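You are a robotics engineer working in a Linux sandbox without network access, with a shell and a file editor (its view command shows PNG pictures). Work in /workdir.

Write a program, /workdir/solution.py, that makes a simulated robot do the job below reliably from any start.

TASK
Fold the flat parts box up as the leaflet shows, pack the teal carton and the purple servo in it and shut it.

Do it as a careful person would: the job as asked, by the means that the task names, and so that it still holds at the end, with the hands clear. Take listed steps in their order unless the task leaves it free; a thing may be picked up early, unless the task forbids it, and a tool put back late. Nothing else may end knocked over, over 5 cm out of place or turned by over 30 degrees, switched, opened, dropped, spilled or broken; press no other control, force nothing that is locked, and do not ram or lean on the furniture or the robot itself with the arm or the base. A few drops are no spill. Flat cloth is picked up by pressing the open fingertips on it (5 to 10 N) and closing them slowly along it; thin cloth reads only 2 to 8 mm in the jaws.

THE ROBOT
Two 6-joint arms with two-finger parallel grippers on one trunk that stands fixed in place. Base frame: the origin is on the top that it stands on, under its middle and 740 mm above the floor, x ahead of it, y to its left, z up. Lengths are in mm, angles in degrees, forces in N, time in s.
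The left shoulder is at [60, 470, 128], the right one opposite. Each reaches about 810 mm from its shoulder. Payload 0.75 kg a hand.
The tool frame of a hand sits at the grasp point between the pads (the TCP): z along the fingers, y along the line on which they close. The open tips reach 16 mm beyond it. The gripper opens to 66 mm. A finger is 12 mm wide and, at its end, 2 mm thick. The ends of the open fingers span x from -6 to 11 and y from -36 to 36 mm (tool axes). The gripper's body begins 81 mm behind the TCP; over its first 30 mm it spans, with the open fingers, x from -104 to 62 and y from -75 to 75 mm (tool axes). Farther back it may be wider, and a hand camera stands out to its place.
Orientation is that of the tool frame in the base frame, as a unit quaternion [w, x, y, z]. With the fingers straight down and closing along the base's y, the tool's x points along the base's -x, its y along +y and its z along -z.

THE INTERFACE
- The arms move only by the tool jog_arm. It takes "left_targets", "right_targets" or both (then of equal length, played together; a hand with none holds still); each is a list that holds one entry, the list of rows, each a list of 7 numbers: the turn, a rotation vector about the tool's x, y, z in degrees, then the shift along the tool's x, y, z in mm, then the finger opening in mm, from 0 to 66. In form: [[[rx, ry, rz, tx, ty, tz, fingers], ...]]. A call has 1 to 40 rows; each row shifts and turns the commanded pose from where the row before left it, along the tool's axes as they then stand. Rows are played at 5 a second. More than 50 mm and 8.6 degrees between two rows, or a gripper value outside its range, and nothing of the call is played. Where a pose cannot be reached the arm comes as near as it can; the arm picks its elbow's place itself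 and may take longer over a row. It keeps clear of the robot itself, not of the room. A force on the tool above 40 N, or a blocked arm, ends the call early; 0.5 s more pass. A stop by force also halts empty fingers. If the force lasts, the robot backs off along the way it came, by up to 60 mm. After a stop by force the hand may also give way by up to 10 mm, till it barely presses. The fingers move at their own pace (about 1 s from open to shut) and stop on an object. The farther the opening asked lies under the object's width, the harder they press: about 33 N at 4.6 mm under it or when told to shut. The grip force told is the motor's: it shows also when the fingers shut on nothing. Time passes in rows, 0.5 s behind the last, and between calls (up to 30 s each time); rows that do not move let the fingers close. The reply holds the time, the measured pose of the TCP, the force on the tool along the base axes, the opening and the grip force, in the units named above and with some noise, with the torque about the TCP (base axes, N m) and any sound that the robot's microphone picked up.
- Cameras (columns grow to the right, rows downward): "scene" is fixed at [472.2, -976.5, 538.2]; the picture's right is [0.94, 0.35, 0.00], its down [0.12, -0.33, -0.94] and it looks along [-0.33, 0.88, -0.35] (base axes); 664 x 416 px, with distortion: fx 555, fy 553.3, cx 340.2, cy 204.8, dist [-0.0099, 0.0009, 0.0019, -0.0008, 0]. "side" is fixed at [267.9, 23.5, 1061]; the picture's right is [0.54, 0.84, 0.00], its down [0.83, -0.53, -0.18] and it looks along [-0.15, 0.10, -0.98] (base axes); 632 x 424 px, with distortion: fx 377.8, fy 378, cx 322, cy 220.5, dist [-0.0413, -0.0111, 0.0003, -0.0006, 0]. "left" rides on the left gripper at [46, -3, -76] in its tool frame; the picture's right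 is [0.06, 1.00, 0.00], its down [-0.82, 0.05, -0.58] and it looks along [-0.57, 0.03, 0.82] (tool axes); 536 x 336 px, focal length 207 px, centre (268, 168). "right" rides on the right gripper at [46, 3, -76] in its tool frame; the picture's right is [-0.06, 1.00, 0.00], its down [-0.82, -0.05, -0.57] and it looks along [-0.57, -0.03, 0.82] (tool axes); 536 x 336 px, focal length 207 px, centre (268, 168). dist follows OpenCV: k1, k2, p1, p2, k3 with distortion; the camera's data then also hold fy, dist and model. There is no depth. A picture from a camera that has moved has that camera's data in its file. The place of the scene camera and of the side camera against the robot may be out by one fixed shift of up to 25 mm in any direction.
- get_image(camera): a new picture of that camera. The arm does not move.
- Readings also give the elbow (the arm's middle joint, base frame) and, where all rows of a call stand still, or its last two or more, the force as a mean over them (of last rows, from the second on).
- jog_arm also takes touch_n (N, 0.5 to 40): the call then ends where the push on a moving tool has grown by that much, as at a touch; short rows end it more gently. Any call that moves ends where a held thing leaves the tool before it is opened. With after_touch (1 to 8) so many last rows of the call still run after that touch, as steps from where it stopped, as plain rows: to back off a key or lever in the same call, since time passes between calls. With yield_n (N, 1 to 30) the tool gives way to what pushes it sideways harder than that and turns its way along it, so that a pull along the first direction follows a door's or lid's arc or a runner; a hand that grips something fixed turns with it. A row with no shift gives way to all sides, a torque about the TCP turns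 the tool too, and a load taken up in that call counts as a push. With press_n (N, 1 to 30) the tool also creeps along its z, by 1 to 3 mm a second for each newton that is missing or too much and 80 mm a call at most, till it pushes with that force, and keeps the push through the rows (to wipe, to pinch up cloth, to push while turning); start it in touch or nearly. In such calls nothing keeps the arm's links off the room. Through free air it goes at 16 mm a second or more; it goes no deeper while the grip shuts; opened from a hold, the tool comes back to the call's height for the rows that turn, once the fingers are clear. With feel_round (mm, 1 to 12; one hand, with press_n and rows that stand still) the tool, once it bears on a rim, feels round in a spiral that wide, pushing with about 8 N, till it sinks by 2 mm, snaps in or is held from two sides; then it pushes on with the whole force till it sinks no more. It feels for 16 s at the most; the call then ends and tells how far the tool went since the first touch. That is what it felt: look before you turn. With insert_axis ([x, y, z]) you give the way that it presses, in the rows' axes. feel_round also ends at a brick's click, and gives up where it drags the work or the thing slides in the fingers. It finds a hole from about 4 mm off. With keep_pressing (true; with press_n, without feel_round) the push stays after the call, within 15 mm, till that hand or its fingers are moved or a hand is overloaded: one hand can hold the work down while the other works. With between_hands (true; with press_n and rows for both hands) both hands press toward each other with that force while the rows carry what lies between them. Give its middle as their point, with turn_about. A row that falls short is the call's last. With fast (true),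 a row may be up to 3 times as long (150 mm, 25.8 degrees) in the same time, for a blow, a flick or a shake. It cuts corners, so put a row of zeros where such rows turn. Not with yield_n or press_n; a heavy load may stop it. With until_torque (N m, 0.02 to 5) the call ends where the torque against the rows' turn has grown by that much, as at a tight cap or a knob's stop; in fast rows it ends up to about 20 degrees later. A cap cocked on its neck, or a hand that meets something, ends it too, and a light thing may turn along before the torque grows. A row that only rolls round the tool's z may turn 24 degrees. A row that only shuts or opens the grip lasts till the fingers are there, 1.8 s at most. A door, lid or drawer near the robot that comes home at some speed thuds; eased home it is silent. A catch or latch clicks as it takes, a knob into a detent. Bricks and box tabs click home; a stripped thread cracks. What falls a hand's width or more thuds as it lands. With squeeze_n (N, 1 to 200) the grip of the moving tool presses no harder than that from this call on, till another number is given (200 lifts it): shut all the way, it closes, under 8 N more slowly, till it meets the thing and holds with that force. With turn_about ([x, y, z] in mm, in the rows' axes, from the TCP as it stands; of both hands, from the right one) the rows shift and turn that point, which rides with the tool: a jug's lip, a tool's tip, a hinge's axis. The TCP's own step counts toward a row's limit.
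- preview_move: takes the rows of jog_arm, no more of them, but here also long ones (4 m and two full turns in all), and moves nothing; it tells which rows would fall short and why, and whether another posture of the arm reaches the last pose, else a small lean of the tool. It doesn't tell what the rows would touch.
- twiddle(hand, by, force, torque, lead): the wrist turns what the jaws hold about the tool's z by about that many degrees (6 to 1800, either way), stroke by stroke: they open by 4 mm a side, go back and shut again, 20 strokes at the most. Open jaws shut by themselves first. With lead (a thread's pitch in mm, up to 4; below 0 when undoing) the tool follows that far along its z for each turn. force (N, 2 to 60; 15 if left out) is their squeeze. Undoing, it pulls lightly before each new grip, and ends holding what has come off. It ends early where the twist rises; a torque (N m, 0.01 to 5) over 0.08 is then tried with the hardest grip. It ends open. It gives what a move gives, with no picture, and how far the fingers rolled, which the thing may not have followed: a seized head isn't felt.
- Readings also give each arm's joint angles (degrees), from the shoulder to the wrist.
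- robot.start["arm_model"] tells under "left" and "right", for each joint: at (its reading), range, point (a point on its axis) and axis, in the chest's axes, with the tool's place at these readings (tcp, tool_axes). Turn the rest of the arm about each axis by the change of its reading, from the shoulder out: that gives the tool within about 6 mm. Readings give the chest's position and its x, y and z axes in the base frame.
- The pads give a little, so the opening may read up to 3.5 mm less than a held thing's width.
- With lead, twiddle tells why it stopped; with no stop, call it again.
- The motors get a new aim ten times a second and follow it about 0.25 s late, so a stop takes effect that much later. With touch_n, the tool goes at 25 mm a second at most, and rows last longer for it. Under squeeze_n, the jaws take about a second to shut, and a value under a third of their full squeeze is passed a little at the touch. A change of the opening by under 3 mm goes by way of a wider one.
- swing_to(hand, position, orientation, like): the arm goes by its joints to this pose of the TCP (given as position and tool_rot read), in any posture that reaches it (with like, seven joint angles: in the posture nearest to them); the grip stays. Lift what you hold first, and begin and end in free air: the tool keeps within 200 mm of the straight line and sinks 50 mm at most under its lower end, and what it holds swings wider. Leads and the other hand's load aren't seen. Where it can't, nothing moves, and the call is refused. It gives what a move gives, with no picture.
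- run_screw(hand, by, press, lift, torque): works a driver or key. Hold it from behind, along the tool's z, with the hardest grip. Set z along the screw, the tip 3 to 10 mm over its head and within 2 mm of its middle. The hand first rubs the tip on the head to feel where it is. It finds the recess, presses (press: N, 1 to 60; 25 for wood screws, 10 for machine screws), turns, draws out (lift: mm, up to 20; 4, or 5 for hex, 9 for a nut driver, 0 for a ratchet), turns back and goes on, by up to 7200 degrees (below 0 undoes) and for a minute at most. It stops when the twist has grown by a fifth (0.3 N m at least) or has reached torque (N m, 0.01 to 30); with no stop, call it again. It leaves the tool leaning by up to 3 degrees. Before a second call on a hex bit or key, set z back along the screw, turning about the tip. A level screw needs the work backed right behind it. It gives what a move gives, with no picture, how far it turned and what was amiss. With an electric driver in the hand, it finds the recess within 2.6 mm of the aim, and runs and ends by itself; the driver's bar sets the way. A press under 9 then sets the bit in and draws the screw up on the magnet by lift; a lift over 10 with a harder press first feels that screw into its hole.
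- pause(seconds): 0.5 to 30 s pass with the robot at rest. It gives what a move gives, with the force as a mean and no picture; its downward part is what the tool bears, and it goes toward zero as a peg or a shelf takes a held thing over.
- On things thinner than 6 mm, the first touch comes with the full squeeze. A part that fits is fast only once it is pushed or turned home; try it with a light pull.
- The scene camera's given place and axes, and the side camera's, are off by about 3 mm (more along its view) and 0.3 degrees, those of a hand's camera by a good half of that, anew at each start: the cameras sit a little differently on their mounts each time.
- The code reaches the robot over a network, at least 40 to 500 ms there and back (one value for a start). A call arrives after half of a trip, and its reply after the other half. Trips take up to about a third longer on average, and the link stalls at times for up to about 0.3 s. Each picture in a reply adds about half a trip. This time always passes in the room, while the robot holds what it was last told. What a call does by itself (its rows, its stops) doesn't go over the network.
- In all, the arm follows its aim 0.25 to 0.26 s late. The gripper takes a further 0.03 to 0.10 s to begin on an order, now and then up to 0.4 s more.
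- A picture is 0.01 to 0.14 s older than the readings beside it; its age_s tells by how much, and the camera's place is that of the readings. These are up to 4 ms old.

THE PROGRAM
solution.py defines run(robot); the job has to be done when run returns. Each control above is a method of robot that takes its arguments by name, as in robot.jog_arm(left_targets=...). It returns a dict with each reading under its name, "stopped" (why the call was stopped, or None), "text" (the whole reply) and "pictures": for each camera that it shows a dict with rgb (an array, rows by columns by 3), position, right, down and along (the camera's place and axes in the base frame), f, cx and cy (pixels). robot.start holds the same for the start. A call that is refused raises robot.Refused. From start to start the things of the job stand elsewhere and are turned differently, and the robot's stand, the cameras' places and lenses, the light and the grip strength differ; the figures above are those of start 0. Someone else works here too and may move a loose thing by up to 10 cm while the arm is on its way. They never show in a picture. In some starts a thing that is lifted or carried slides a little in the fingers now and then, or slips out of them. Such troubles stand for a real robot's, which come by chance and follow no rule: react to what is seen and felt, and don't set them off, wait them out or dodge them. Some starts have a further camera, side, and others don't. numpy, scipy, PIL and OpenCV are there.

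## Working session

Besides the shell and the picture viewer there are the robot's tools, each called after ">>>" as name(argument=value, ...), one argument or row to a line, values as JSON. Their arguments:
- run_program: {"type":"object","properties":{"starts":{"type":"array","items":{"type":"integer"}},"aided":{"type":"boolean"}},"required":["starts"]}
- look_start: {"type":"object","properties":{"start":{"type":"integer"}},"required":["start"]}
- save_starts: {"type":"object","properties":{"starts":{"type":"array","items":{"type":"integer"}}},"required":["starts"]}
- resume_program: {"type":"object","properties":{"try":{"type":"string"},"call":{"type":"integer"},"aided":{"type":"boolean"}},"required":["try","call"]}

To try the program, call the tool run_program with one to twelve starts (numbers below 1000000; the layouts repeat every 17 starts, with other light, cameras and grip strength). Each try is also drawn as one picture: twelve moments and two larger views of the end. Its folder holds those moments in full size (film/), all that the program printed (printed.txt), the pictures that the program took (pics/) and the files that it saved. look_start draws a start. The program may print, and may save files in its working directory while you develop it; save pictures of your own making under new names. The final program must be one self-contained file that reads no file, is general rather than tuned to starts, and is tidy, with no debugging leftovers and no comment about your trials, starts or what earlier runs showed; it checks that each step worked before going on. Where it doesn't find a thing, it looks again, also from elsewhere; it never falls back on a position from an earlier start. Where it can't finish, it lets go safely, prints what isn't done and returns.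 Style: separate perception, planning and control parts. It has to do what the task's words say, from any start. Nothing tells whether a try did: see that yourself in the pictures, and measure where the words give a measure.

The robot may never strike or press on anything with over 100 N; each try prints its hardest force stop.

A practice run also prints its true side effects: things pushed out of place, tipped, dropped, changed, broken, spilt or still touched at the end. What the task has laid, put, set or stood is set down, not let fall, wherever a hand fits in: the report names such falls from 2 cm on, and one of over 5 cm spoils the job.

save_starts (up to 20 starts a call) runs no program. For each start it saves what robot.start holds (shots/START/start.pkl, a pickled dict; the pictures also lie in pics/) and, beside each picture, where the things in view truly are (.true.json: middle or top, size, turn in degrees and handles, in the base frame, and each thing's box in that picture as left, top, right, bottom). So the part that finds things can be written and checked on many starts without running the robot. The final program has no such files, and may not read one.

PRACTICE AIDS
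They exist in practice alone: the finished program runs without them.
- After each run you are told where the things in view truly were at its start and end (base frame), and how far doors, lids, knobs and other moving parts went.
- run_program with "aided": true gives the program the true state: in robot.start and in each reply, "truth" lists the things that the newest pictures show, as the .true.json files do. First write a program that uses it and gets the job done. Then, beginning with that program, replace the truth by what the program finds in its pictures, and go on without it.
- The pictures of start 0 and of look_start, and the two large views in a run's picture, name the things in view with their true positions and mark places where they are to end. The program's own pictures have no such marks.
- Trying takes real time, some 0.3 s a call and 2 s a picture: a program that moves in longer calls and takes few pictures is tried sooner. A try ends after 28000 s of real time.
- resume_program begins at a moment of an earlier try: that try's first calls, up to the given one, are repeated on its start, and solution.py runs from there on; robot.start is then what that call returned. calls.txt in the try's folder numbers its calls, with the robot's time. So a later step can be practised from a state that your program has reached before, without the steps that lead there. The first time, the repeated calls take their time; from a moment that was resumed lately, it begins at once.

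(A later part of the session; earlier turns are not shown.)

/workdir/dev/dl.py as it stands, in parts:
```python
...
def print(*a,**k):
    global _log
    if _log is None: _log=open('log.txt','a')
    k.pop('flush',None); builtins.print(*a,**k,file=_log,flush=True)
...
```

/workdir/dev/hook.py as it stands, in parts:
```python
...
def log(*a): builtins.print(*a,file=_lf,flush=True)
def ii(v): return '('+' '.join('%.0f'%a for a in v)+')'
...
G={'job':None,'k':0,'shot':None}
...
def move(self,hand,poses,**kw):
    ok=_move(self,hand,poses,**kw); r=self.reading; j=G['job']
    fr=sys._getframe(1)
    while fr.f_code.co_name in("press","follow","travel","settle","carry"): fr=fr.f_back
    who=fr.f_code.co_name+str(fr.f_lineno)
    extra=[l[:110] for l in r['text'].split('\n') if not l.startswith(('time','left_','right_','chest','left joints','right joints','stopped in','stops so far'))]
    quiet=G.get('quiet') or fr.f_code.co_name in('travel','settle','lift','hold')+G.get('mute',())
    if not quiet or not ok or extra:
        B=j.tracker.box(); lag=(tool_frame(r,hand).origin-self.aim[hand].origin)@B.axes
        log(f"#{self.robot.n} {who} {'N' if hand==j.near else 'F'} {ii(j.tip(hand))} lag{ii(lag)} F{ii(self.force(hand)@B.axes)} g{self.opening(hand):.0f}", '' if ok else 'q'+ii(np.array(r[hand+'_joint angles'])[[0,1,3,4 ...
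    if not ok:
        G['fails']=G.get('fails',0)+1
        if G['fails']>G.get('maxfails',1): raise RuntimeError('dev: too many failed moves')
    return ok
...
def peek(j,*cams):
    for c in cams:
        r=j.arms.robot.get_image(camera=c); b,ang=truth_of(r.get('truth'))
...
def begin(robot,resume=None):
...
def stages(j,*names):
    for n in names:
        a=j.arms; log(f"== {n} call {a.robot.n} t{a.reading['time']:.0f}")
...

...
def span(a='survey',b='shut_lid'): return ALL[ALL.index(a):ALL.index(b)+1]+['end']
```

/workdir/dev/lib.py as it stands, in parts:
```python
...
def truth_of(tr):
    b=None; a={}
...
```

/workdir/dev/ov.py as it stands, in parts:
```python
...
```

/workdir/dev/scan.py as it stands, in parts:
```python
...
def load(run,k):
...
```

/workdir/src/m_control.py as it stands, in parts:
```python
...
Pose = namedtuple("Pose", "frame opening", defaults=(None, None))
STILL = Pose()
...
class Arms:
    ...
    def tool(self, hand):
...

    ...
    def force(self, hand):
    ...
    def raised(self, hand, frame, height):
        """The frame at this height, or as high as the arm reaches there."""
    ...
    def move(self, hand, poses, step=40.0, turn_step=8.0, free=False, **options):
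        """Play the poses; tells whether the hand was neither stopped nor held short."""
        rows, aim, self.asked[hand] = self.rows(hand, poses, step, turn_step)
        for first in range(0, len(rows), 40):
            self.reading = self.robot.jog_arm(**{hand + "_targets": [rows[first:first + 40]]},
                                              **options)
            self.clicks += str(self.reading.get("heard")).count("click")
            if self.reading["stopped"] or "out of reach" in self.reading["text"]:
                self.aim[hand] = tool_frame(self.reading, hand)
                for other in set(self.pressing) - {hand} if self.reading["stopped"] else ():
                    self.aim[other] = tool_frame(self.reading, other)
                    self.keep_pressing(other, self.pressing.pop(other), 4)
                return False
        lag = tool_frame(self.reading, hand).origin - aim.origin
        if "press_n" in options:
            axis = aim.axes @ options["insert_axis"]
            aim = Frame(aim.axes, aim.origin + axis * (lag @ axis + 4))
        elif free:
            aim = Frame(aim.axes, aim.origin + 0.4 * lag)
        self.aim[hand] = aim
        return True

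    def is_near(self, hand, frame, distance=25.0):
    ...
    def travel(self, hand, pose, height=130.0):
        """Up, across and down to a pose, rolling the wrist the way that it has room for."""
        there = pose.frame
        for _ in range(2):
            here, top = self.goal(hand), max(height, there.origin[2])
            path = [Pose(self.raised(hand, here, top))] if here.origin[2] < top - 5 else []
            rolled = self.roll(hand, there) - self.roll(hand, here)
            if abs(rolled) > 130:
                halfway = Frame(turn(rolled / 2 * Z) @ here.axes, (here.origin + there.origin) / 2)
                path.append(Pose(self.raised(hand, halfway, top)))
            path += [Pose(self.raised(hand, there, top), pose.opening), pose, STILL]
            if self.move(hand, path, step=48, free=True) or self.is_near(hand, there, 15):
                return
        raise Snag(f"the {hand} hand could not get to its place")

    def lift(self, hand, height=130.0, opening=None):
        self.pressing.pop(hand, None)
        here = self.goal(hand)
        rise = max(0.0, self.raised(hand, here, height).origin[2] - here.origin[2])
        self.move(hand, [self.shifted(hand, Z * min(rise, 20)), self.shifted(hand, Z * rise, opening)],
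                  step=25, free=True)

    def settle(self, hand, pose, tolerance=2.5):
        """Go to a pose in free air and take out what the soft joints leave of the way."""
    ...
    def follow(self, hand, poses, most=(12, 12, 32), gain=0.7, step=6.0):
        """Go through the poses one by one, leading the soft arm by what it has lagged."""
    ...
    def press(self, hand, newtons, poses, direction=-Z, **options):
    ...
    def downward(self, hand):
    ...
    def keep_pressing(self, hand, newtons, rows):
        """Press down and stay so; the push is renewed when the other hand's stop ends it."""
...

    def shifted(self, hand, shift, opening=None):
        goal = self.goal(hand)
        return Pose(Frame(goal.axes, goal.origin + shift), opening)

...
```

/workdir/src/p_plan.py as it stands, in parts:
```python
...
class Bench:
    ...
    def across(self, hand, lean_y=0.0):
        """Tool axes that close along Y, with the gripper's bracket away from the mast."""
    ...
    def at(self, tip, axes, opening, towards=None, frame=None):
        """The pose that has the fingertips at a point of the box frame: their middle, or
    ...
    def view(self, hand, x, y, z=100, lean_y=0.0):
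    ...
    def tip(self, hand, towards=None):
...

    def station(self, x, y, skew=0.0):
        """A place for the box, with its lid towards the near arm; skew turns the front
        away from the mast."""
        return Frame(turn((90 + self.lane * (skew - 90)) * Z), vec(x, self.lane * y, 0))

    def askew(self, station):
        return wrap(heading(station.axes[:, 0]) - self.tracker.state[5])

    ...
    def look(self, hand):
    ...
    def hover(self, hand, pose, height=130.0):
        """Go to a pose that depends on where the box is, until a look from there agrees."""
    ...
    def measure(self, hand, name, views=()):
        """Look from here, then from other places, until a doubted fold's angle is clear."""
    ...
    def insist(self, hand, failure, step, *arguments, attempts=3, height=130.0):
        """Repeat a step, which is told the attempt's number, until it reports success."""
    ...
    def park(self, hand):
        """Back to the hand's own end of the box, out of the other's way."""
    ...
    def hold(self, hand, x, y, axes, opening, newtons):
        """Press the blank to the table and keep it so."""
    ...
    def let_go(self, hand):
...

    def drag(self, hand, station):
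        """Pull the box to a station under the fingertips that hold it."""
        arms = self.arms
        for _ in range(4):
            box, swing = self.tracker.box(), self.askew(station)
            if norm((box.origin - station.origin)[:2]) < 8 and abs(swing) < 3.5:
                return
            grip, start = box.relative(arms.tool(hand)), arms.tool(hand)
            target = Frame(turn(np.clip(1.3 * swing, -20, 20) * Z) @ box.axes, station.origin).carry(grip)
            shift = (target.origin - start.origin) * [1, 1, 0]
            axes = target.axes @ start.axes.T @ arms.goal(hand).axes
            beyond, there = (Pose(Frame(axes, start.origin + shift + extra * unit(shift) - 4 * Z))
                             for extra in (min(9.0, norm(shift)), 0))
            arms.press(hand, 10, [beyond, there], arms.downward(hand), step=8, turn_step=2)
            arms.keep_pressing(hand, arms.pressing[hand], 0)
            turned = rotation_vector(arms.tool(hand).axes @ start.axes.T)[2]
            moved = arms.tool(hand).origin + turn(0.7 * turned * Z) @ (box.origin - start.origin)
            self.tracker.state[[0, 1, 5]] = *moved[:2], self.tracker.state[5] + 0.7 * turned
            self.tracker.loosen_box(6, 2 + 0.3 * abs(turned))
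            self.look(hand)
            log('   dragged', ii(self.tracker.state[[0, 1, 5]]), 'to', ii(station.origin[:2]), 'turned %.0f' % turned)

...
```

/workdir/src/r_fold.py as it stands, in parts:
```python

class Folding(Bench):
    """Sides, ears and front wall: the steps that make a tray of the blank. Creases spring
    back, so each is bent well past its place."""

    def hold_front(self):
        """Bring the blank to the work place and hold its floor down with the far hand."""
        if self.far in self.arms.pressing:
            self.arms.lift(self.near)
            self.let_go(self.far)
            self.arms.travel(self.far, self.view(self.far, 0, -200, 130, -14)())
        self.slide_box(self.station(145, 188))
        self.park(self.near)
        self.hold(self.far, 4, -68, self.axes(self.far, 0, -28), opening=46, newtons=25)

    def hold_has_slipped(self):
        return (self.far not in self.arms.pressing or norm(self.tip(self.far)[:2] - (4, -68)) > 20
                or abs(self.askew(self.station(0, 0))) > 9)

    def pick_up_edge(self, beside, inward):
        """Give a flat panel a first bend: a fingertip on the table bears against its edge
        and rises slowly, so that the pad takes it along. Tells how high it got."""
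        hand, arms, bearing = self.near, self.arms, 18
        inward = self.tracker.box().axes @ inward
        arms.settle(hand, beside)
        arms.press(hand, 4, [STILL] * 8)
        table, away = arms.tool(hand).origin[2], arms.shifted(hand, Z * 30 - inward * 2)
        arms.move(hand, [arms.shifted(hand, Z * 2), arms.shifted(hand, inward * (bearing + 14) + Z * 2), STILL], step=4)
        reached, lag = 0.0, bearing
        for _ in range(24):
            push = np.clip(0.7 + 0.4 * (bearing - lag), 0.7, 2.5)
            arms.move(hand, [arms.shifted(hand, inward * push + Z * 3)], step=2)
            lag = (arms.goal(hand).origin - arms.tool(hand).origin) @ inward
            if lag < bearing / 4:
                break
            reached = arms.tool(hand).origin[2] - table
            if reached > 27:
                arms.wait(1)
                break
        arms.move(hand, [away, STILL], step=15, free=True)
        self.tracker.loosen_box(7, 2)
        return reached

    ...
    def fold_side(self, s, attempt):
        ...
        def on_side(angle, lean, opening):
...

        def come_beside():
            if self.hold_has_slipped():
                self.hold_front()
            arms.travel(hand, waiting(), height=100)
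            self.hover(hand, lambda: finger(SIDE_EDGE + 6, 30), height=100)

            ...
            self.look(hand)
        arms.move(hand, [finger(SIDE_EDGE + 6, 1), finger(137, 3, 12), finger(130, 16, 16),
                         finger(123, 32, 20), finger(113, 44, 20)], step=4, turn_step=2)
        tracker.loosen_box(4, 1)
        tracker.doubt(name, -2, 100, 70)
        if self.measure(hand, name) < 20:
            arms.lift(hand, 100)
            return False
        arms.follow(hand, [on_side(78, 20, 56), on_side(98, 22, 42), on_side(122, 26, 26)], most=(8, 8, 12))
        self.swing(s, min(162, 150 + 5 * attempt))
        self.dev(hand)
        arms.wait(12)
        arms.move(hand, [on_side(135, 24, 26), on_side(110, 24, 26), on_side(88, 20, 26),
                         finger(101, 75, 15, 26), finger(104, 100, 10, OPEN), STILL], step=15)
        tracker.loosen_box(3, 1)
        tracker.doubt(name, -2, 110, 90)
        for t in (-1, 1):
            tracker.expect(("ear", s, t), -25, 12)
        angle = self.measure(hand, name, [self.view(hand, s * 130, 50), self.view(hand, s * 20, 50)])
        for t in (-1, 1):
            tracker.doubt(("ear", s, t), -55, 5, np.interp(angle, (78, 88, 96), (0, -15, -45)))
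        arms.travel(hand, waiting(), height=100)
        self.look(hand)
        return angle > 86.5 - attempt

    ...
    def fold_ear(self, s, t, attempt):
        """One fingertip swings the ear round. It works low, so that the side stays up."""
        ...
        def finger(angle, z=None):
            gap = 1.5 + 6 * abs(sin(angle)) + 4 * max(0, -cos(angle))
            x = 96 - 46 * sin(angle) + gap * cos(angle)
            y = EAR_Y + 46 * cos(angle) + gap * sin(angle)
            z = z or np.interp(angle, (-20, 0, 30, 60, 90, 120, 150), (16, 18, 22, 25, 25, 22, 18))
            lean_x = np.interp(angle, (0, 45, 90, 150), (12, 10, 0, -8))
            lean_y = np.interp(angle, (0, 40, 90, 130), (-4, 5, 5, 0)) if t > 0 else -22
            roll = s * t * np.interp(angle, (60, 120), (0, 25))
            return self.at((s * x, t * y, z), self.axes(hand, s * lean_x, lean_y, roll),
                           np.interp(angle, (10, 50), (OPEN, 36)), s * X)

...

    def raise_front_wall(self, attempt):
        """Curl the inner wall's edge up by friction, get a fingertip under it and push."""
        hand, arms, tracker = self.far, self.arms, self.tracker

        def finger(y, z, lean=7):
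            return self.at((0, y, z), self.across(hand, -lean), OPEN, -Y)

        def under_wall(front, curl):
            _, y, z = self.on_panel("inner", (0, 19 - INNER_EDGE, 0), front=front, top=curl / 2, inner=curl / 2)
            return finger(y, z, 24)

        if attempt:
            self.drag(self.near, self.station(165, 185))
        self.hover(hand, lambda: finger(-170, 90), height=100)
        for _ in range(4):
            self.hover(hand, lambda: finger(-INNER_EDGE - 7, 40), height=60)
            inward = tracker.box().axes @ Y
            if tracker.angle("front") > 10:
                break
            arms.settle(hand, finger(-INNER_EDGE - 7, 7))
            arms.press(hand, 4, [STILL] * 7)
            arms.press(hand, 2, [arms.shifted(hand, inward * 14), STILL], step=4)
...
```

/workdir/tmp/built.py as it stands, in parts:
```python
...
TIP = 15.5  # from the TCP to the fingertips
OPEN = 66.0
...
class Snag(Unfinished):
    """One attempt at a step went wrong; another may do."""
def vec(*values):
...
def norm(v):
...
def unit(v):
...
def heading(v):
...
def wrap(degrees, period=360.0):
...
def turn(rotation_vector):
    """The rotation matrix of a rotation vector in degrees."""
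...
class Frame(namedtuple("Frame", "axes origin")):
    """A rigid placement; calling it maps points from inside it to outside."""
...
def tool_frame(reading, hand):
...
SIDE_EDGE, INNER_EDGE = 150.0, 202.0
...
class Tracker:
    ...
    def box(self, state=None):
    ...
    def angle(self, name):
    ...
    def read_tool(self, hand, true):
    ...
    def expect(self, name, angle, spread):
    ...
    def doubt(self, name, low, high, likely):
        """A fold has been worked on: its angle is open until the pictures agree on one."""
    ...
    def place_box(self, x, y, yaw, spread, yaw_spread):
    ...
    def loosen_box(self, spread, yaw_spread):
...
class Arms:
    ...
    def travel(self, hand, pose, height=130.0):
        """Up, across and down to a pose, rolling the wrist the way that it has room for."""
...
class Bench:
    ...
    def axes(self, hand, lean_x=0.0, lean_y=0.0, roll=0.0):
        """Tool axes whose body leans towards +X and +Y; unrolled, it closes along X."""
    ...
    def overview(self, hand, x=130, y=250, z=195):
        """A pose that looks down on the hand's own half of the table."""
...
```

```bash
cd /workdir; for s in 36 39; do echo; grep -v "spot\|survey" runs/064_start$s/log.txt | sed 's/  */ /g' | cut -c1-200; done
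```

```text
== clear_work_place call 4 t7
 touch 6
 set down (91 255 4) (0 3 20)
== fold_sides call 25 t50
 !29 stopped in row 9 (right hand): the force on the tool passed 
#29 slide_box1079 N (-5 33 2) lag(0 0 0) F(-1 -0 1) g66 q(74 -6 141 1 47 -16) stopped in row 9 (right hand): the force on the tool passed its limit 
 holds left 25 (1 3 24)
 picked 29
 L13r 20/56 (144 -189 174) T(142 -188 174) tilt1 s-=11/11
 L14r 25/66 (142 -189 173) T(139 -189 173) tilt1 s-=50/50[9]
 swung (47 156) (3 -4 20)
 >fold_s1387 t142 s-=160 s+=0 e--=-76 e+-=1 front=0 top=-0 inner=0 (-37 -35 27) F(-3 4 20) g25 lean(-25 17) T(139 -189 2 173 0)
 L15r 22/73 (143 -191 173) T(139 -189 173) s-=96/100[0] e--=-45/-25 e-+=-45/-25
 L16r 20/45 (142 -190 173) T(139 -189 173) s-=96/96[7] e--=-45/-25 e-+=-45/-25
 L17r 35/87 (142 -190 173) T(139 -189 173) e--=-45/-44[6] e-+=-45/-44[2]
 L18r 23/68 (144 -192 173) T(139 -189 173) e-+=-45/-44[2]
 picked 24
 L19r 28/64 (159 -190 177) T(157 -187 177) e-+=-45/-44[2] s+=6/6
 picked 28
 L20r 27/65 (169 -187 180) T(166 -186 180) e-+=-45/-44[2] s+=16/12
 L21r 21/55 (168 -192 179) T(166 -186 180) tilt1 e-+=-45/-44[2] s+=58/60[8]
 swung (50 149) (-7 -9 22)
 >fold_s1387 t238 s-=96 s+=148 e--=-45 e+-=-30 front=0 top=-0 inner=-0 (37 -32 33) F(7 9 22) g25 lean(26 16) T(166 -186 2 180 0)
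 L22r 25/66 (168 -192 180) T(166 -186 180) e-+=-45/-44[2] s+=90/91[6] e+-=-24/-25 e++=-24/-25
 L23r 39/95 (168 -191 179) T(166 -186 180) e-+=-45/-46[2] e+-=-24/-24[6] e++=-24/-24[1]
== fold_back_ears call 140 t258
 holds left 25 (1 4 32)
 L24l 20/77 (163 -180 179) T(162 -175 180) e-+=-45/-46[2] e++=-24/-24[1]
 dragged (163 -180 179) to (160 -175) turned -1
 L25r 52/132 (162 -178 180) T(162 -176 180) e-+=-45/-44[8]
 >fold_e1431 t278 s-=84 e-+=158 (-50 36 16) F(3 6 2) g36 lean(7 -1) T(162 -176 2 180 0)
 L26r 45/134 (163 -180 180) T(162 -176 180) s-=84/84 e-+=89/91[5] e++=-24/-25[7]
 >fold_e1431 t295 s+=79 e++=155 (50 36 16) F(2 7 1) g36 lean(-8 -0) T(162 -177 2 180 0)
 L28r 46/150 (160 -180 180) T(162 -177 180) s+=79/81 e++=87/90[5]
== fold_front_ears call 157 t299
 holds right 14 (-0 -2 17)
 holds right 14 (-5 -8 21)
 dragged (156 -178 180) to (152 -180) turned -0
 >fold_e1431 t334 s-=76 e--=154 (-52 -34 13) F(5 -16 1) g36 lean(8 -21) T(153 -172 1 -180 0)
 L32l 36/118 (155 -175 181) T(152 -171 -179) s-=79/82 e--=86/91[4] s+=85/82 e+-=-20/-23
 holds right 14 (-1 -5 22)
 L33r 9/34 (170 -178 178) T(162 -174 -180) e--=86/91
 dragged (170 -178 178) to (182 -185) turned -14
 holds right 14 (-2 -10 21)
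 L34r 13/42 (169 -178 179) T(162 -173 -180) e--=86/91
 dragged (169 -178 179) to (182 -185) turned -10
 holds right 14 (1 -3 20)
 L35r 20/51 (170 -179 179) T(162 -173 -180) e--=86/91
 dragged (170 -179 179) to (182 -185) turned -12
 holds right 14 (0 -7 21)
 L36r 26/59 (170 -179 179) T(161 -173 -180) e--=86/91
 dragged (170 -179 179) to (182 -185) turned -12
#189 hover976 F (87 -111 78) lag(0 0 0) F(1 15 -2) g66 q(91 23 86 -13 50 8) left hand out of reach, approached as far as the arm can: row 3 (row 3: the arm would meet the robot's body; s
#190 hover976 F (88 -113 88) lag(0 0 0) F(-1 11 -3) g66 q(92 22 86 -14 52 8) left hand out of reach, approached as far as the arm can: row 2 (row 2: the arm would meet the robot's body; s
#192 fold_ear1425 F (82 -110 88) lag(0 0 0) F(-0 11 -2) g66 q(92 22 86 -14 52 8) left hand out of reach, approached as far as the arm can: row 1 (row 1: the arm would meet the robot's body; s
#193 fold_ear1427 F (82 -110 89) lag(0 0 0) F(-0 10 -3) g66 q(92 22 86 -14 52 8) left hand out of reach, approached as far as the arm can: row 1 (row 1: the arm would meet the robot's body; s
 SNAG the left hand was held up on its way
#195 hover976 F (90 -110 113) lag(0 0 0) F(0 11 1) g66 q(93 20 84 -13 55 8) left hand out of reach, approached as far as the arm can: row 1 (row 1: the arm would meet the robot's body; s
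#196 hover976 F (90 -109 113) lag(0 0 0) F(0 14 1) g66 q(93 20 84 -13 55 8) left hand out of reach, approached as far as the arm can: row 1 (row 1: the arm would meet the robot's body; s
 SNAG the left hand could not get to its place
#198 hover976 F (90 -109 113) lag(0 0 0) F(-0 15 1) g66 q(93 20 84 -13 55 8) left hand out of reach, approached as far as the arm can: row 1 (row 1: the arm would meet the robot's body; s
#199 hover976 F (89 -109 113) lag(0 0 0) F(-1 15 1) g66 q(93 20 84 -13 55 8) left hand out of reach, approached as far as the arm can: row 1 (row 1: the arm would meet the robot's body; s
 SNAG the left hand could not get to its place
#201 hover976 F (89 -110 114) lag(0 0 0) F(-1 11 1) g66 q(93 20 84 -13 55 8) left hand out of reach, approached as far as the arm can: row 1 (row 1: the arm would meet the robot's body; s
#202 hover976 F (89 -110 114) lag(0 0 0) F(-0 12 0) g66 q(93 20 84 -13 55 8) left hand out of reach, approached as far as the arm can: row 1 (row 1: the arm would meet the robot's body; s
 SNAG the left hand could not get to its place
UNFINISHED a front ear is not turned in: the left hand could not get to its place
 peek scene ('(161 -173 1 -180)', 0) e-+=89 e++=87 e+-=-20 s-=79 s+=85 e--=86

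== clear_work_place call 4 t7
== fold_sides call 9 t23
 SNAG the blank does not slide to the work place
 holds right 25 (1 2 24)
 picked 28
 L17l 26/59 (177 192 3) T(178 192 6) s-=10/10
 L18l 23/56 (179 194 3) T(181 192 4) s-=48/49[10]
 swung (47 148) (-8 15 28)
 >fold_s1387 t160 s-=149 s+=0 e--=-31 e+-=-0 front=0 top=-0 inner=0 (-41 -36 32) F(-8 15 29) g25 lean(-26 16) T(181 192 2 4 0)
 L19l 29/68 (178 194 2) T(182 192 4) s-=94/94[6] e--=-36/-25 e-+=-36/-25
 L20l 43/94 (177 195 3) T(182 192 4) e--=-36/-34[5] e-+=-36/-36[1]
 L21l 27/59 (176 196 3) T(182 192 4) e-+=-36/-36[1]
 picked 27
 L22l 26/55 (166 199 7) T(169 194 9) e-+=-36/-36[1] s+=9/9
 L23l 22/48 (164 201 8) T(165 194 11) tilt1 e-+=-36/-36[1] s+=53/54[9]
 swung (46 151) (1 4 21)
 >fold_s1387 t220 s-=93 s+=148 e--=-36 e+-=-29 front=0 top=-0 inner=0 (40 -31 29) F(2 4 21) g25 lean(25 17) T(165 194 2 11 0)
 L24l 29/63 (164 202 9) T(165 194 11) e-+=-36/-36[1] s+=92/90[2] e+-=-32/-25 e++=-32/-25
 L25l 22/48 (162 200 9) T(165 194 11) e-+=-36/-36[1] s+=92/90[12] e+-=-32/-25 e++=-32/-25
 L26l 39/81 (162 200 9) T(165 194 11) e-+=-36/-36[1] e+-=-32/-31[5] e++=-32/-30[1]
== fold_back_ears call 149 t241
 holds right 25 (-1 -4 30)
 L27r 23/79 (153 184 7) T(162 180 9) e-+=-36/-36[1] e++=-32/-30[1]
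 dragged (153 184 7) to (160 175) turned -11
 holds right 25 (0 -3 28)
 L28r 27/92 (155 184 6) T(163 181 9) e-+=-36/-36[1] e++=-32/-31[2]
 dragged (155 184 6) to (160 175) turned -8
 holds right 25 (-0 -7 29)
 L29r 31/95 (159 183 5) T(164 180 8) e-+=-36/-36[1] e++=-32/-31[2]
 dragged (159 183 5) to (160 175) turned -8
 holds right 25 (-2 -3 30)
 L30r 33/89 (161 183 5) T(163 180 8) e-+=-36/-36[1] e++=-32/-31[2]
 dragged (161 183 5) to (160 175) turned -7
 L31l 58/123 (163 183 5) T(163 180 8) e-+=-36/-37[8] e++=-32/-31[3]
 >fold_e1431 t274 s-=82 e-+=161 (-50 35 17) F(-0 7 -0) g36 lean(7 -0) T(164 181 2 7 0)
 L32l 49/127 (160 185 6) T(164 181 7) s-=82/86 e-+=89/92[5] e++=-32/-31[7]
 >fold_e1431 t290 s+=84 e++=152 (50 35 17) F(-4 6 2) g36 lean(-8 -0) T(164 181 2 8 0)
 L34l 56/146 (161 186 6) T(164 181 8) s+=80/83 e++=84/85[5]
== fold_front_ears call 175 t293
 holds left 14 (0 0 18)
 holds left 14 (-4 4 19)
 dragged (161 178 4) to (152 180) turned -7
 holds left 14 (-3 7 19)
 dragged (159 176 4) to (152 180) turned -6
 holds left 14 (-3 5 19)
 dragged (158 177 3) to (152 180) turned -4
 >fold_e1431 t331 s+=75 e+-=157 (53 -33 14) F(-6 -20 2) g36 lean(-8 -21) T(159 169 1 6 0)
 L40r 38/104 (159 173 4) T(159 168 6) s+=77/80 e+-=87/88[4]
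 holds left 14 (-3 4 20)
 dragged (178 182 6) to (182 185) turned 7
 holds left 14 (-1 2 17)
 dragged (179 182 6) to (182 185) turned 5
 holds left 14 (-1 5 16)
 dragged (179 182 7) to (182 185) turned 4
#212 fold_ear1425 F (-99 -101 75) lag(0 0 0) F(2 15 -2) g66 q(92 24 87 -16 50 2) right hand out of reach, approached as far as the arm can: row 2 (row 2: the arm would meet the robot's body; 
#213 fold_ear1427 F (-99 -101 75) lag(0 0 0) F(2 16 -2) g66 q(92 24 87 -16 50 2) right hand out of reach, approached as far as the arm can: row 1 (row 1: the arm would meet the robot's body; 
 SNAG the right hand was held up on its way
#217 fold_ear1425 F (-105 -100 94) lag(0 0 0) F(1 10 2) g66 q(92 21 87 -16 51 3) right hand out of reach, approached as far as the arm can: row 2 (row 2: the arm would meet the robot's body; 
#218 fold_ear1427 F (-105 -100 94) lag(0 0 0) F(1 11 2) g66 q(92 21 87 -16 50 3) right hand out of reach, approached as far as the arm can: row 1 (row 1: the arm would meet the robot's body; 
 SNAG the right hand was held up on its way
#222 fold_ear1425 F (-106 -98 102) lag(0 0 0) F(1 2 5) g66 q(92 21 86 -15 51 2) right hand out of reach, approached as far as the arm can: row 1 (row 1: the arm would meet the robot's body; 
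#223 fold_ear1427 F (-106 -99 101) lag(0 0 0) F(-0 1 5) g66 q(92 21 86 -15 51 2) right hand out of reach, approached as far as the arm can: row 1 (row 1: the arm would meet the robot's body; 
 SNAG the right hand was held up on its way
#227 fold_ear1425 F (-105 -102 99) lag(0 0 0) F(-0 2 5) g66 q(92 21 86 -16 52 3) right hand out of reach, approached as far as the arm can: row 1 (row 1: the arm would meet the robot's body; 
#228 fold_ear1427 F (-105 -102 99) lag(0 0 0) F(-0 3 4) g66 q(92 21 86 -16 52 3) right hand out of reach, approached as far as the arm can: row 1 (row 1: the arm would meet the robot's body; 
 SNAG the right hand was held up on its way
UNFINISHED a front ear is not turned in: the right hand was held up on its way
 peek scene ('(175 175 1 7)', 0) e-+=88 e++=84 e--=-36 s-=84 s+=77 e+-=87
```

```bash
cd /workdir; cat > tmp/tr.py <<'E'
exec(open('/workdir/dev/lib.py').read())
for a in sys.argv[1:]:
    run,lo,hi=a.split(':'); out=[]
    for k in range(int(lo),int(hi)+1):
        f=glob.glob(f'/workdir/runs/{run}/shot{k:03d}.pkl')
        if not f: break
        d=pickle.load(open(f[0],'rb')); b,_=truth_of(d['truth']); p=d['prior'][0]
        if b: out.append(f"{k}{d['cam'][0]}:{b['centre'][0]:.0f},{b['centre'][1]:.0f},{b['yaw']:.0f}")
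    print(run,' '.join(out))
E
python3 tmp/tr.py 064_start28:6:30 064_start39:3:17 064_start36:6:13 064_start33:3:8; python3 dev/ov.py 064_start33 f5,f6,f7,f8,17,20 3 560
```

```text
064_start28 6l:43,-183,154 7r:43,-183,154 8r:153,-188,160 9r:164,-207,164 10r:164,-207,164 11r:166,-207,165 12r:168,-208,165 13r:169,-209,166 14r:171,-210,166 15r:171,-211,166 16r:173,-211,167 17r:173,-211,167 18r:174,-211,167 19r:174,-211,167 20r:174,-211,167 21r:176,-209,168
064_start39 3r:15,208,12 4r:15,208,12 5l:15,208,12 6l:137,175,10 7l:157,181,9 8l:157,182,9 9l:158,183,9 10l:159,183,9 11l:160,184,9 12l:160,184,9 13l:161,185,9 14l:162,185,9 15r:162,185,9 16l:163,190,9 17l:178,192,6
064_start36 6l:117,-204,173 7l:117,-204,173 8r:117,-204,173 9r:119,-201,174 10r:149,-177,177 11l:149,-177,177 12r:151,-183,177 13r:142,-188,174
064_start33 3l:117,-163,-179 4r:117,-163,-179 5r:156,-178,-179 6l:156,-178,-179 7r:157,-186,-178 8r:145,-192,179
```

View /workdir/tmp/m.png

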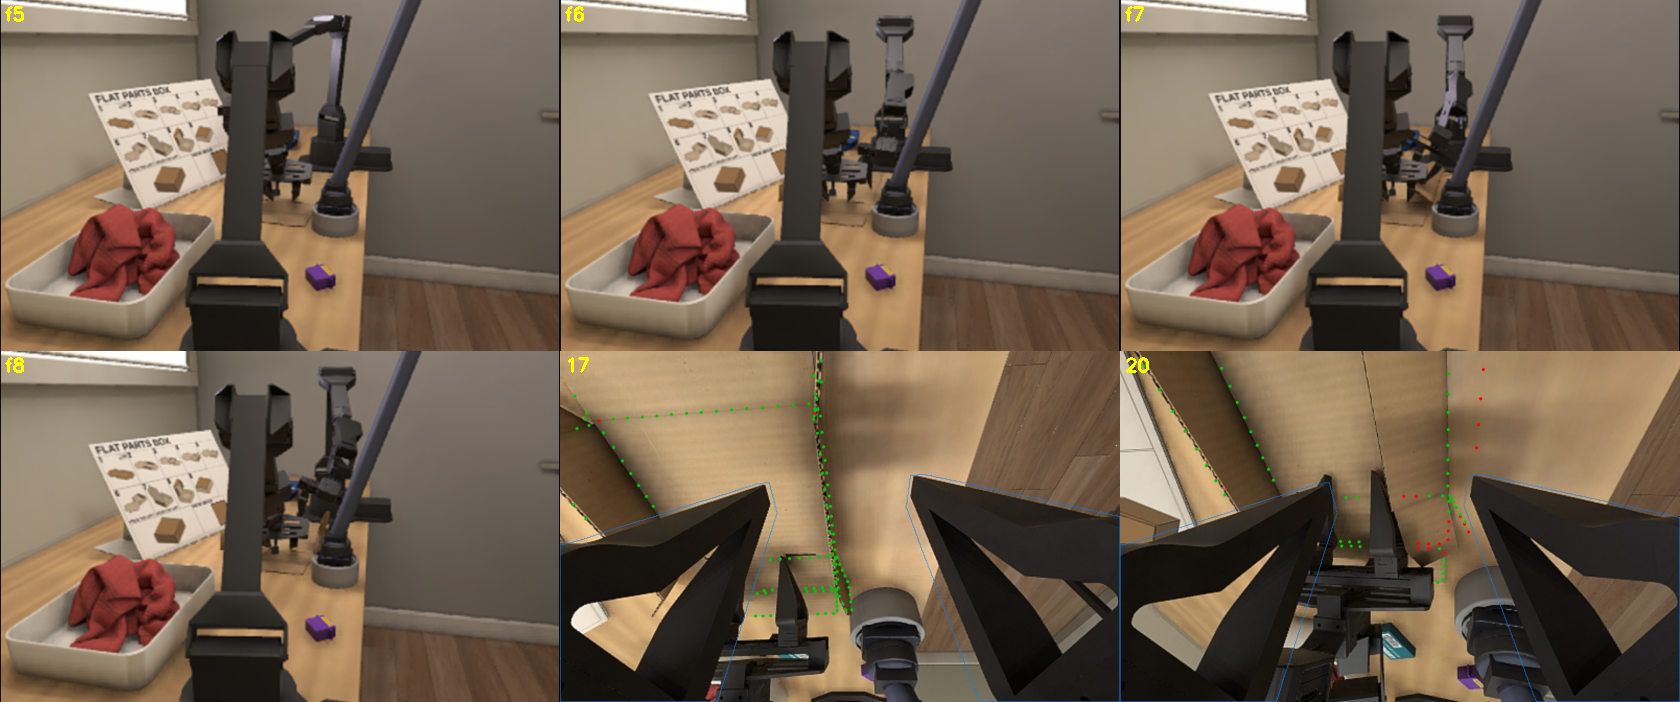

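```bash
cd /workdir; cat > solution.py <<'E'
exec(open('/workdir/dev/hook.py').read())
def run(robot):
    G['maxfails']=12; G['quiet']=1
    j=begin(robot); j.lane=-1.; j.near,j.far='right','left'; a=j.arms
    a.travel('right',j.overview('right')); a.travel('left',j.overview('left',160,150,130))
    s,t,hand=1,-1,'left'
    first=True
    for y in (175,200):
      for ly in (-22,-12):
        for L in ((12,12,11),(0,5,10),(-5,3,8)):
            def finger(angle,z=None):
                gap = 1.5 + 6 * abs(sin(angle)) + 4 * max(0, -cos(angle))
                x = 96 - 46 * sin(angle) + gap * cos(angle); yy = EAR_Y + 46 * cos(angle) + gap * sin(angle)
                z = z or 18
                return j.at((s*x,t*yy,z),j.axes(hand,s*np.interp(angle,(-50,-10,20,45,90),(*L,10,0)),ly),np.interp(angle,(10,50),(OPEN,36)),s*X)
            lo,hi=120,220
            while hi-lo>5:
                x=(lo+hi)/2; j.tracker.place_box(x,-y,180,1,1)
                rows,_,_=a.rows(hand,[finger(60,90),finger(-62,85),finger(-62)]+[finger(k) for k in(-30,-10,10,30,50)],999,99)
                r=robot.preview_move(left_targets=[rows]); bad='would meet' in r['text'] or 'short' in r['text'].replace('no row falls short','').replace('none would fall short','')
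                if first or (not bad and G.get('pp',0)<1): log(r['text'][:300]); G['pp']=not bad; first=False
                if bad: lo=x; why=r['text']
                else: hi=x
            log(y,ly,L,'x>=',round(hi),why[:110].replace('\n',' '))
E
```

```text
(no output)
```

>>> run_program(
  starts=[12],
)

```text
start 12: the program ran to its end; ended at 24 s after 62 calls; force stops 0; side effects: none; picture: runs/065_start12/film.png
truly, at the start (base frame, mm): flat parts box middle [150.0, -128.0, 2.0], turned 172.0 degrees; teal carton middle [18.0, 239.0, 8.0], turned 15.0 degrees; flat parts box inside top [150.0, -130.0, 3.0], turned 172.0 degrees; purple servo middle [119.0, 213.0, 10.0], turned -28.0 degrees; red t-shirt middle [337.0, 247.0, 40.0]; flat parts box left side middle [270.0, -146.0, 2.0], turned to 0.0 degrees (shut 90.0, open 0.0); box leaflet middle [475.0, -232.0, 133.0], turned -89.0 degrees; flat parts box left front ear middle [285.0, -40.0, 2.0], turned to -0.0 degrees (shut 90.0, open 0.0); white basket middle [325.0, 265.0, 30.0], turned -90.0 degrees; flat parts box left back ear middle [254.0, -253.0, 2.0], turned to 0.0 degrees (shut 90.0, open 0.0); flat parts box front wall middle [167.0, -19.0, 2.0], turned to -0.0 degrees (shut 90.0, open 0.0); flat parts box wall top middle [171.0, 13.0, 2.0], turned to -0.0 degrees (shut 90.0, open 0.0); flat parts box inner wall middle [176.0, 45.0, 2.0], turned to -0.0 degrees (shut 90.0, open 0.0); flat parts box back wall middle [134.0, -238.0, 2.0], turned to -0.0 degrees (shut 90.0, open 0.0); flat parts box left lid wing middle [226.0, -362.0, 2.0], turned to 0.0 degrees (shut 90.0, open 0.0); flat parts box right side middle [31.0, -111.0, 2.0], turned to -0.0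 degrees (shut 90.0, open 0.0)
truly, at the end (base frame, mm): flat parts box middle [150.0, -128.0, 2.0], turned 172.0 degrees; teal carton middle [18.0, 239.0, 8.0], turned 15.0 degrees; flat parts box inside top [150.0, -130.0, 3.0], turned 172.0 degrees; purple servo middle [119.0, 213.0, 10.0], turned -28.0 degrees; flat parts box inner wall middle [176.0, 45.0, 2.0], turned to -0.0 degrees (shut 90.0, open 0.0); flat parts box wall top middle [171.0, 13.0, 2.0], turned to -0.0 degrees (shut 90.0, open 0.0); flat parts box back wall middle [134.0, -238.0, 2.0], turned to -0.0 degrees (shut 90.0, open 0.0); flat parts box front wall middle [167.0, -19.0, 2.0], turned to -0.0 degrees (shut 90.0, open 0.0); red t-shirt middle [337.0, 247.0, 40.0]; flat parts box lid middle [119.0, -342.0, 2.0], turned to 0.0 degrees (shut 90.0, open 0.0); flat parts box right back ear middle [15.0, -217.0, 2.0], turned to 0.0 degrees (shut 90.0, open 0.0); white basket middle [325.0, 265.0, 30.0], turned -90.0 degrees; flat parts box right front ear middle [47.0, -4.0, 2.0], turned to -0.0 degrees (shut 90.0, open 0.0); flat parts box left back ear middle [254.0, -253.0, 2.0], turned to 0.0 degrees (shut 90.0, open 0.0); flat parts box right lid wing middle [10.0, -330.0, 2.0], turned to 0.0 degrees (shut 90.0, open 0.0); flat parts box right side middle [31.0, -111.0, 2.0], turned to -0.0 degrees (shut 90.0, open 0.0)
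truly, parts that move: flat parts box left side turns from 90 (shut) to 0 (open) degrees: 0 at the start, 0 to 0 on the way, 0 at the end; flat parts box left front ear turns from 90 (shut) to 0 (open) degrees: -0 at the start, -0 to -0 on the way, -0 at the end; flat parts box left back ear turns from 90 (shut) to 0 (open) degrees: 0 at the start, 0 to 0 on the way, 0 at the end; flat parts box front wall turns from 90 (shut) to 0 (open) degrees: -0 at the start, -0 to -0 on the way, -0 at the end; flat parts box wall top turns from 90 (shut) to 0 (open) degrees: -0 at the start, -0 to -0 on the way, -0 at the end; flat parts box inner wall turns from 90 (shut) to 0 (open) degrees: -0 at the start, -0 to -0 on the way, -0 at the end; flat parts box back wall turns from 90 (shut) to 0 (open) degrees: -0 at the start, -0 to -0 on the way, -0 at the end; flat parts box left lid wing turns from 90 (shut) to 0 (open) degrees: 0 at the start, 0 to 0 on the way, 0 at the end
```

```bash
cd /workdir; W=300 dev/L
```

```text
/workdir/runs/065_start12
left hand would fall short: row 3, 4, 5, 6, 7, 8 (row 3: the arm would meet the robot's body; short by 24.0 mm and 0.0 degrees; another posture of the arm reaches the last pose)
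every row is in reach
175 -22 (12, 12, 11) x>= 214 left hand would fall short: row 4 (row 4: the arm would meet the robot's body; short by 17.0 mm and 0.0 degree
175 -22 (0, 5, 10) x>= 195 left hand would fall short: row 4 (row 4: the arm would meet the robot's body; short by 15.0 mm and 1.0 degree
175 -22 (-5, 3, 8) x>= 189 left hand would fall short: row 4 (row 4: the arm would meet the robot's body; short by 14.0 mm and 2.0 degree
175 -12 (12, 12, 11) x>= 192 left hand would fall short: row 5 (row 5: the arm would meet the robot's body; short by 10.0 mm and 0.0 degree
175 -12 (0, 5, 10) x>= 176 left hand would fall short: row 4, 5 (row 4: the arm would meet the robot's body; short by 8.0 mm and 1.0 degr
175 -12 (-5, 3, 8) x>= 173 left hand would fall short: row 4 (row 4: the arm would meet the robot's body; short by 7.0 mm and 1.0 degrees
200 -22 (12, 12, 11) x>= 173 left hand would fall short: row 5 (row 5: the arm would meet the robot's body; short by 6.0 mm and 0.0 degrees
200 -22 (0, 5, 10) x>= 158 left hand would fall short: row 6 (row 6: the arm would meet the robot's body; short by 9.0 mm and 2.0 degrees
200 -22 (-5, 3, 8) x>= 151 left hand would fall short: row 5 (row 5: the arm would meet the robot's body; short by 7.0 mm and 1.0 degrees
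200 -12 (12, 12, 11) x>= 164 left hand would fall short: row 3 (row 3: the arm would meet the robot's body; short by 10.0 mm and 0.0 degree
200 -12 (0, 5, 10) x>= 132 left hand would fall short: row 4 (row 4: the arm would meet the robot's body; short by 13.0 mm and 1.0 degree
200 -12 (-5, 3, 8) x>= 126 left hand would fall short: row 4 (row 4: the arm would meet the robot's body; short by 16.0 mm and 2.0 degree
62 24.2 s preview_move
```

```bash
cd /workdir; cat > dev/ed.py <<'E'
class Ed:
    def __init__(s,name): s.p='/workdir/src/'+name; s.s=open(s.p).read()
    def rep(s,a,b):
        assert s.s.count(a)==1,(s.s.count(a),a); s.s=s.s.replace(a,b); open(s.p,'w').write(s.s)
    def between(s,a,b,new):
        assert s.s.count(a)==1,(s.s.count(a),a)
        i=s.s.index(a); j=s.s.index(b,i+1) if b else len(s.s); s.s=s.s[:i]+new+s.s[j:]; open(s.p,'w').write(s.s)
E
python3 - <<'E'
exec(open('dev/ed.py').read())
e=Ed('m_control.py')
e.rep('''                    self.aim[other] = tool_frame(self.reading, other)
                    self.keep_pressing(other, self.pressing.pop(other), 4)
''','''                    self.press_anew(other)
''')
e.rep('''    def shifted(self''','''    def press_anew(self, hand):
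        """A stop has ended the hand's push and left it sagging: right it and press again."""
        axes, newtons = self.goal(hand).axes, self.pressing.pop(hand)
        self.aim[hand] = tool_frame(self.reading, hand)
        self.press(hand, 7, [Pose(Frame(axes, self.tool(hand).origin)), STILL, STILL], self.downward(hand))
        self.keep_pressing(hand, newtons, 0)

    def slide(self, hand, shift):
        """Draw pressing fingertips over the table, leading the soft arm until they are there."""
        def level(v):
            return v * [1, 1, 0]

        def press_towards(step):
            self.press(hand, 6, [self.shifted(hand, step), STILL], self.downward(hand), step=9)

        goal = self.tool(hand)(Z * TIP) + shift
        press_towards(level(self.tool(hand).origin - self.goal(hand).origin) + shift + 6 * unit(shift))
        for _ in range(4):
            rest = level(goal - self.tool(hand)(Z * TIP))
            if norm(rest) < 3.5:
                break
            press_towards(unit(rest) * min(norm(rest) + 2, 12))
        log('   slid', ii(shift[:2]), 'rest', ii(rest[:2]), 'lead', ii(self.goal(hand).origin - self.tool(hand).origin), ii(self.force(hand)))
        press_towards(0.8 * level(self.tool(hand).origin - self.goal(hand).origin))
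        return shift - level(goal - self.tool(hand)(Z * TIP))

    def shifted(self''')
e.rep('''            if self.move(hand, path, step=48, free=True) or self.is_near(hand, there, 15):
                return
''','''            if self.move(hand, path, step=48, free=True) or self.is_near(hand, there, 15):
                return
            if "can't take that pose" in self.reading["text"]:
                self.unwind(hand, self.raised(hand, there, top))
''')
e.rep('''    def lift(self''','''    def unwind(self, hand, frame):
        """Go to a frame by the joints, back into the arm's usual posture."""
        read = self.tracker.read_tool(hand, frame)
        x, y, z, w = map(float, Rotation.from_matrix(read.axes).as_quat())
        like = list(self.reading[hand + "_joint angles"])
        like[4:] = 0.0, 60.0, 0.0
        try:
            self.reading = self.robot.swing_to(hand=hand, position=list(map(float, read.origin)),
                                               orientation=[w, x, y, z], like=like)
        except self.robot.Refused:
            return
        self.aim[hand] = tool_frame(self.reading, hand) if self.reading["stopped"] else read

    def lift(self''')
e=Ed('p_plan.py')
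e.between('    def drag(self, hand, station):',None,'''    def drag(self, hand, station, tolerance=8):
        """Pull the box to a station under the fingertips that hold it."""
        arms, newtons = self.arms, self.arms.pressing[hand]
        shift = (station.origin - self.tracker.box().origin) * [1, 1, 0]
        if norm(shift) > tolerance:
            self.tracker.state[:3] += arms.slide(hand, shift)
            self.tracker.loosen_box(4, 2)
            arms.keep_pressing(hand, newtons, 0)

    def nudge(self, spot, shift):
        """Draw the blank along under one fingertip of the near hand; tells how far it went.
        `shift` is asked for once the hand has had a look."""
        hand, arms = self.near, self.arms

        def finger(z):
            return self.at((*spot, z), self.axes(hand, -6 * self.lane), OPEN, -self.lane * X)

        self.hover(hand, lambda: finger(90), height=90)
        wanted = shift() * [1, 1, 0]
        if norm(wanted) < 10:
            return 0 * wanted
        arms.move(hand, [finger(14)], step=20)
        arms.press(hand, 6, [STILL] * 6, arms.downward(hand))
        moved = arms.slide(hand, wanted)
        arms.lift(hand, 90)
        return moved

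    def slide_box(self, station, pivot):
        """Bring one point of the blank to where it belongs at a station."""
        for _ in range(4):
            moved = self.nudge((-25 * self.lane, 35), lambda: station(pivot) - self.tracker.box()(pivot))
            self.tracker.state[:3] += moved
            self.tracker.loosen_box(min(6, norm(moved)), min(3, norm(moved)))
            if norm((station(pivot) - self.tracker.box()(pivot))[:2]) < 12:
                return
        raise Snag("the blank does not slide to the work place")

    def square(self, station):
        """Turn the blank about the far hand's fingertips until it lies as the station does."""
        tracker, spot = self.tracker, vec(-35 * self.lane, 110, 0)
        for _ in range(3):
            if abs(self.askew(station)) < 4.5:
                return
            self.arms.keep_pressing(self.far, 7, 0)
            pivot = self.tip(self.far) * [1, 1, 0]
            moved = self.nudge(spot[:2], lambda: (station.axes - tracker.box().axes) @ (spot - pivot))
            lever = tracker.box().axes @ (spot - pivot)
            yaw = tracker.state[5] + wrap(heading(lever + moved) - heading(lever))
            tracker.place_box(*(tracker.box()(pivot) - turn(yaw * Z) @ pivot)[:2], yaw, 8, 3)
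            self.hover(self.near, self.view(self.near, 0, 70), height=100)
            log('   squared', ii(tracker.state[[0, 1, 5]]), true_box())
''')
e=Ed('r_fold.py')
e.between('    def hold_front(self):','    def pick_up_edge','''    def hold_front(self):
        """Bring the blank to the work place and hold its floor down with the far hand."""
        arms, station = self.arms, self.station(145, 188)
        if self.far in arms.pressing:
            arms.lift(self.near)
            if self.is_off_its_spot():
                self.release_front()
        if self.far not in arms.pressing:
            self.slide_box(station, HOLD)
            self.park(self.near)
            self.hold(self.far, *HOLD[:2], self.axes(self.far, 0, -28), opening=46, newtons=7)
        self.square(station)
        self.drag(self.far, station, tolerance=18)
        arms.keep_pressing(self.far, 25, 0)

    def release_front(self):
        """Lift the far hand, righting it on the way so that its wrist stays bent."""
        self.arms.lift(self.far, 40)
        self.tracker.loosen_box(10, 2)
        self.arms.move(self.far, [self.at((0, -95, 85), self.axes(self.far, 0, -18), 46),
                                  self.view(self.far, 0, -170, 115, -14)(), STILL], step=25, free=True)

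    def is_off_its_spot(self):
        return norm((self.tip(self.far) - HOLD)[:2]) > 20

    def hold_has_slipped(self):
        station = self.station(145, 188)
        return (self.far not in self.arms.pressing or self.is_off_its_spot() or abs(self.askew(station)) > 9
                or norm((station.origin - self.tracker.box().origin)[:2]) > 40)

''')
e.rep('''class Folding(Bench):''','''HOLD = vec(4, -68, 0)  # where the far hand holds the floor down


class Folding(Bench):''')
e.between('        come_beside()\n        for _ in range(5):','        arms.follow(hand, [on_side(78','''        if tracker.angle(name) > 35:
            self.hover(hand, lambda: finger(SIDE_EDGE - 14, 90, 12), height=100)
            arms.settle(hand, finger(SIDE_EDGE - 14, 34, 20), tolerance=4)
        else:
            come_beside()
            for _ in range(5):
                if tracker.angle(name) >= 6.5:
                    break
                if self.hold_has_slipped():
                    come_beside()
                reached = self.pick_up_edge(finger(SIDE_EDGE + 6, 7), -s * X)
                tracker.expect(name, max(0.0, 0.9 * reached - 15), 1.5)
                self.look(hand)
            arms.move(hand, [finger(SIDE_EDGE + 6, 1), finger(137, 3, 12), finger(130, 16, 16),
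                             finger(123, 32, 20), finger(113, 44, 20)], step=4, turn_step=2)
            tracker.loosen_box(4, 1)
            tracker.doubt(name, -2, 100, 55)
            if self.measure(hand, name) < 20:
                arms.lift(hand, 100)
                return False
''')
e.rep("return angle > 86.5 - attempt","return angle > 83 - attempt")
e.rep("lean_x = np.interp(angle, (0, 45, 90, 150), (12, 10, 0, -8))",
      "lean_x = np.interp(angle, (-50, 20, 45, 90, 150), (12 if t > 0 else 0, 10, 10, 0, -8))")
e.between('        self.let_go(self.far)\n        self.arms.travel(self.far, self.view(self.far, 0, -150','    def raise_front_wall','''        self.release_front()
        self.hold(hand, 0, 50, self.across(hand), opening=40, newtons=14)
        for s in (int(self.lane), -int(self.lane)):
            self.insist(self.far, "a front ear is not turned in", self.fold_front_ear, s, attempts=4)

    def fold_front_ear(self, s, attempt):
        """The station lies far enough from the mast for the far hand to get behind the ear."""
        outward = -2 * self.lane * self.askew(self.station(0, 0))
        self.drag(self.near, self.station(np.clip(162 - outward + 5 * attempt, 150, 185), 208 + 4 * attempt))
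        return self.fold_ear(s, -1, attempt)

''')
e.rep('''        if attempt:
            self.drag(self.near, self.station(165, 185))
''','''        self.drag(self.near, self.station(162, 200), tolerance=20)
''')
e=Ed('p_plan.py')
e.between('    def station(self','    def askew','''    def station(self, x, y):
        """A place for the box, with its lid towards the near arm."""
        return Frame(turn((90 - self.lane * 90) * Z), vec(x, self.lane * y, 0))

''')
E
cat >> dev/hook.py <<'E'
def true_box():
    b,_=truth_of(G['job'].arms.robot.last.get('truth')); return b and 'T'+ii([*b['centre'][:2],b['yaw']])
E
cat > solution.py <<'E'
exec(open('/workdir/dev/hook.py').read())
def run(robot):
    G['maxfails']=12; G['quiet']=1
    j=begin(robot)
    stages(j,*span()); peek(j,'scene')
E
python3 -c "exec(open('/workdir/dev/lib.py').read())"
```

```text
(no output)
```

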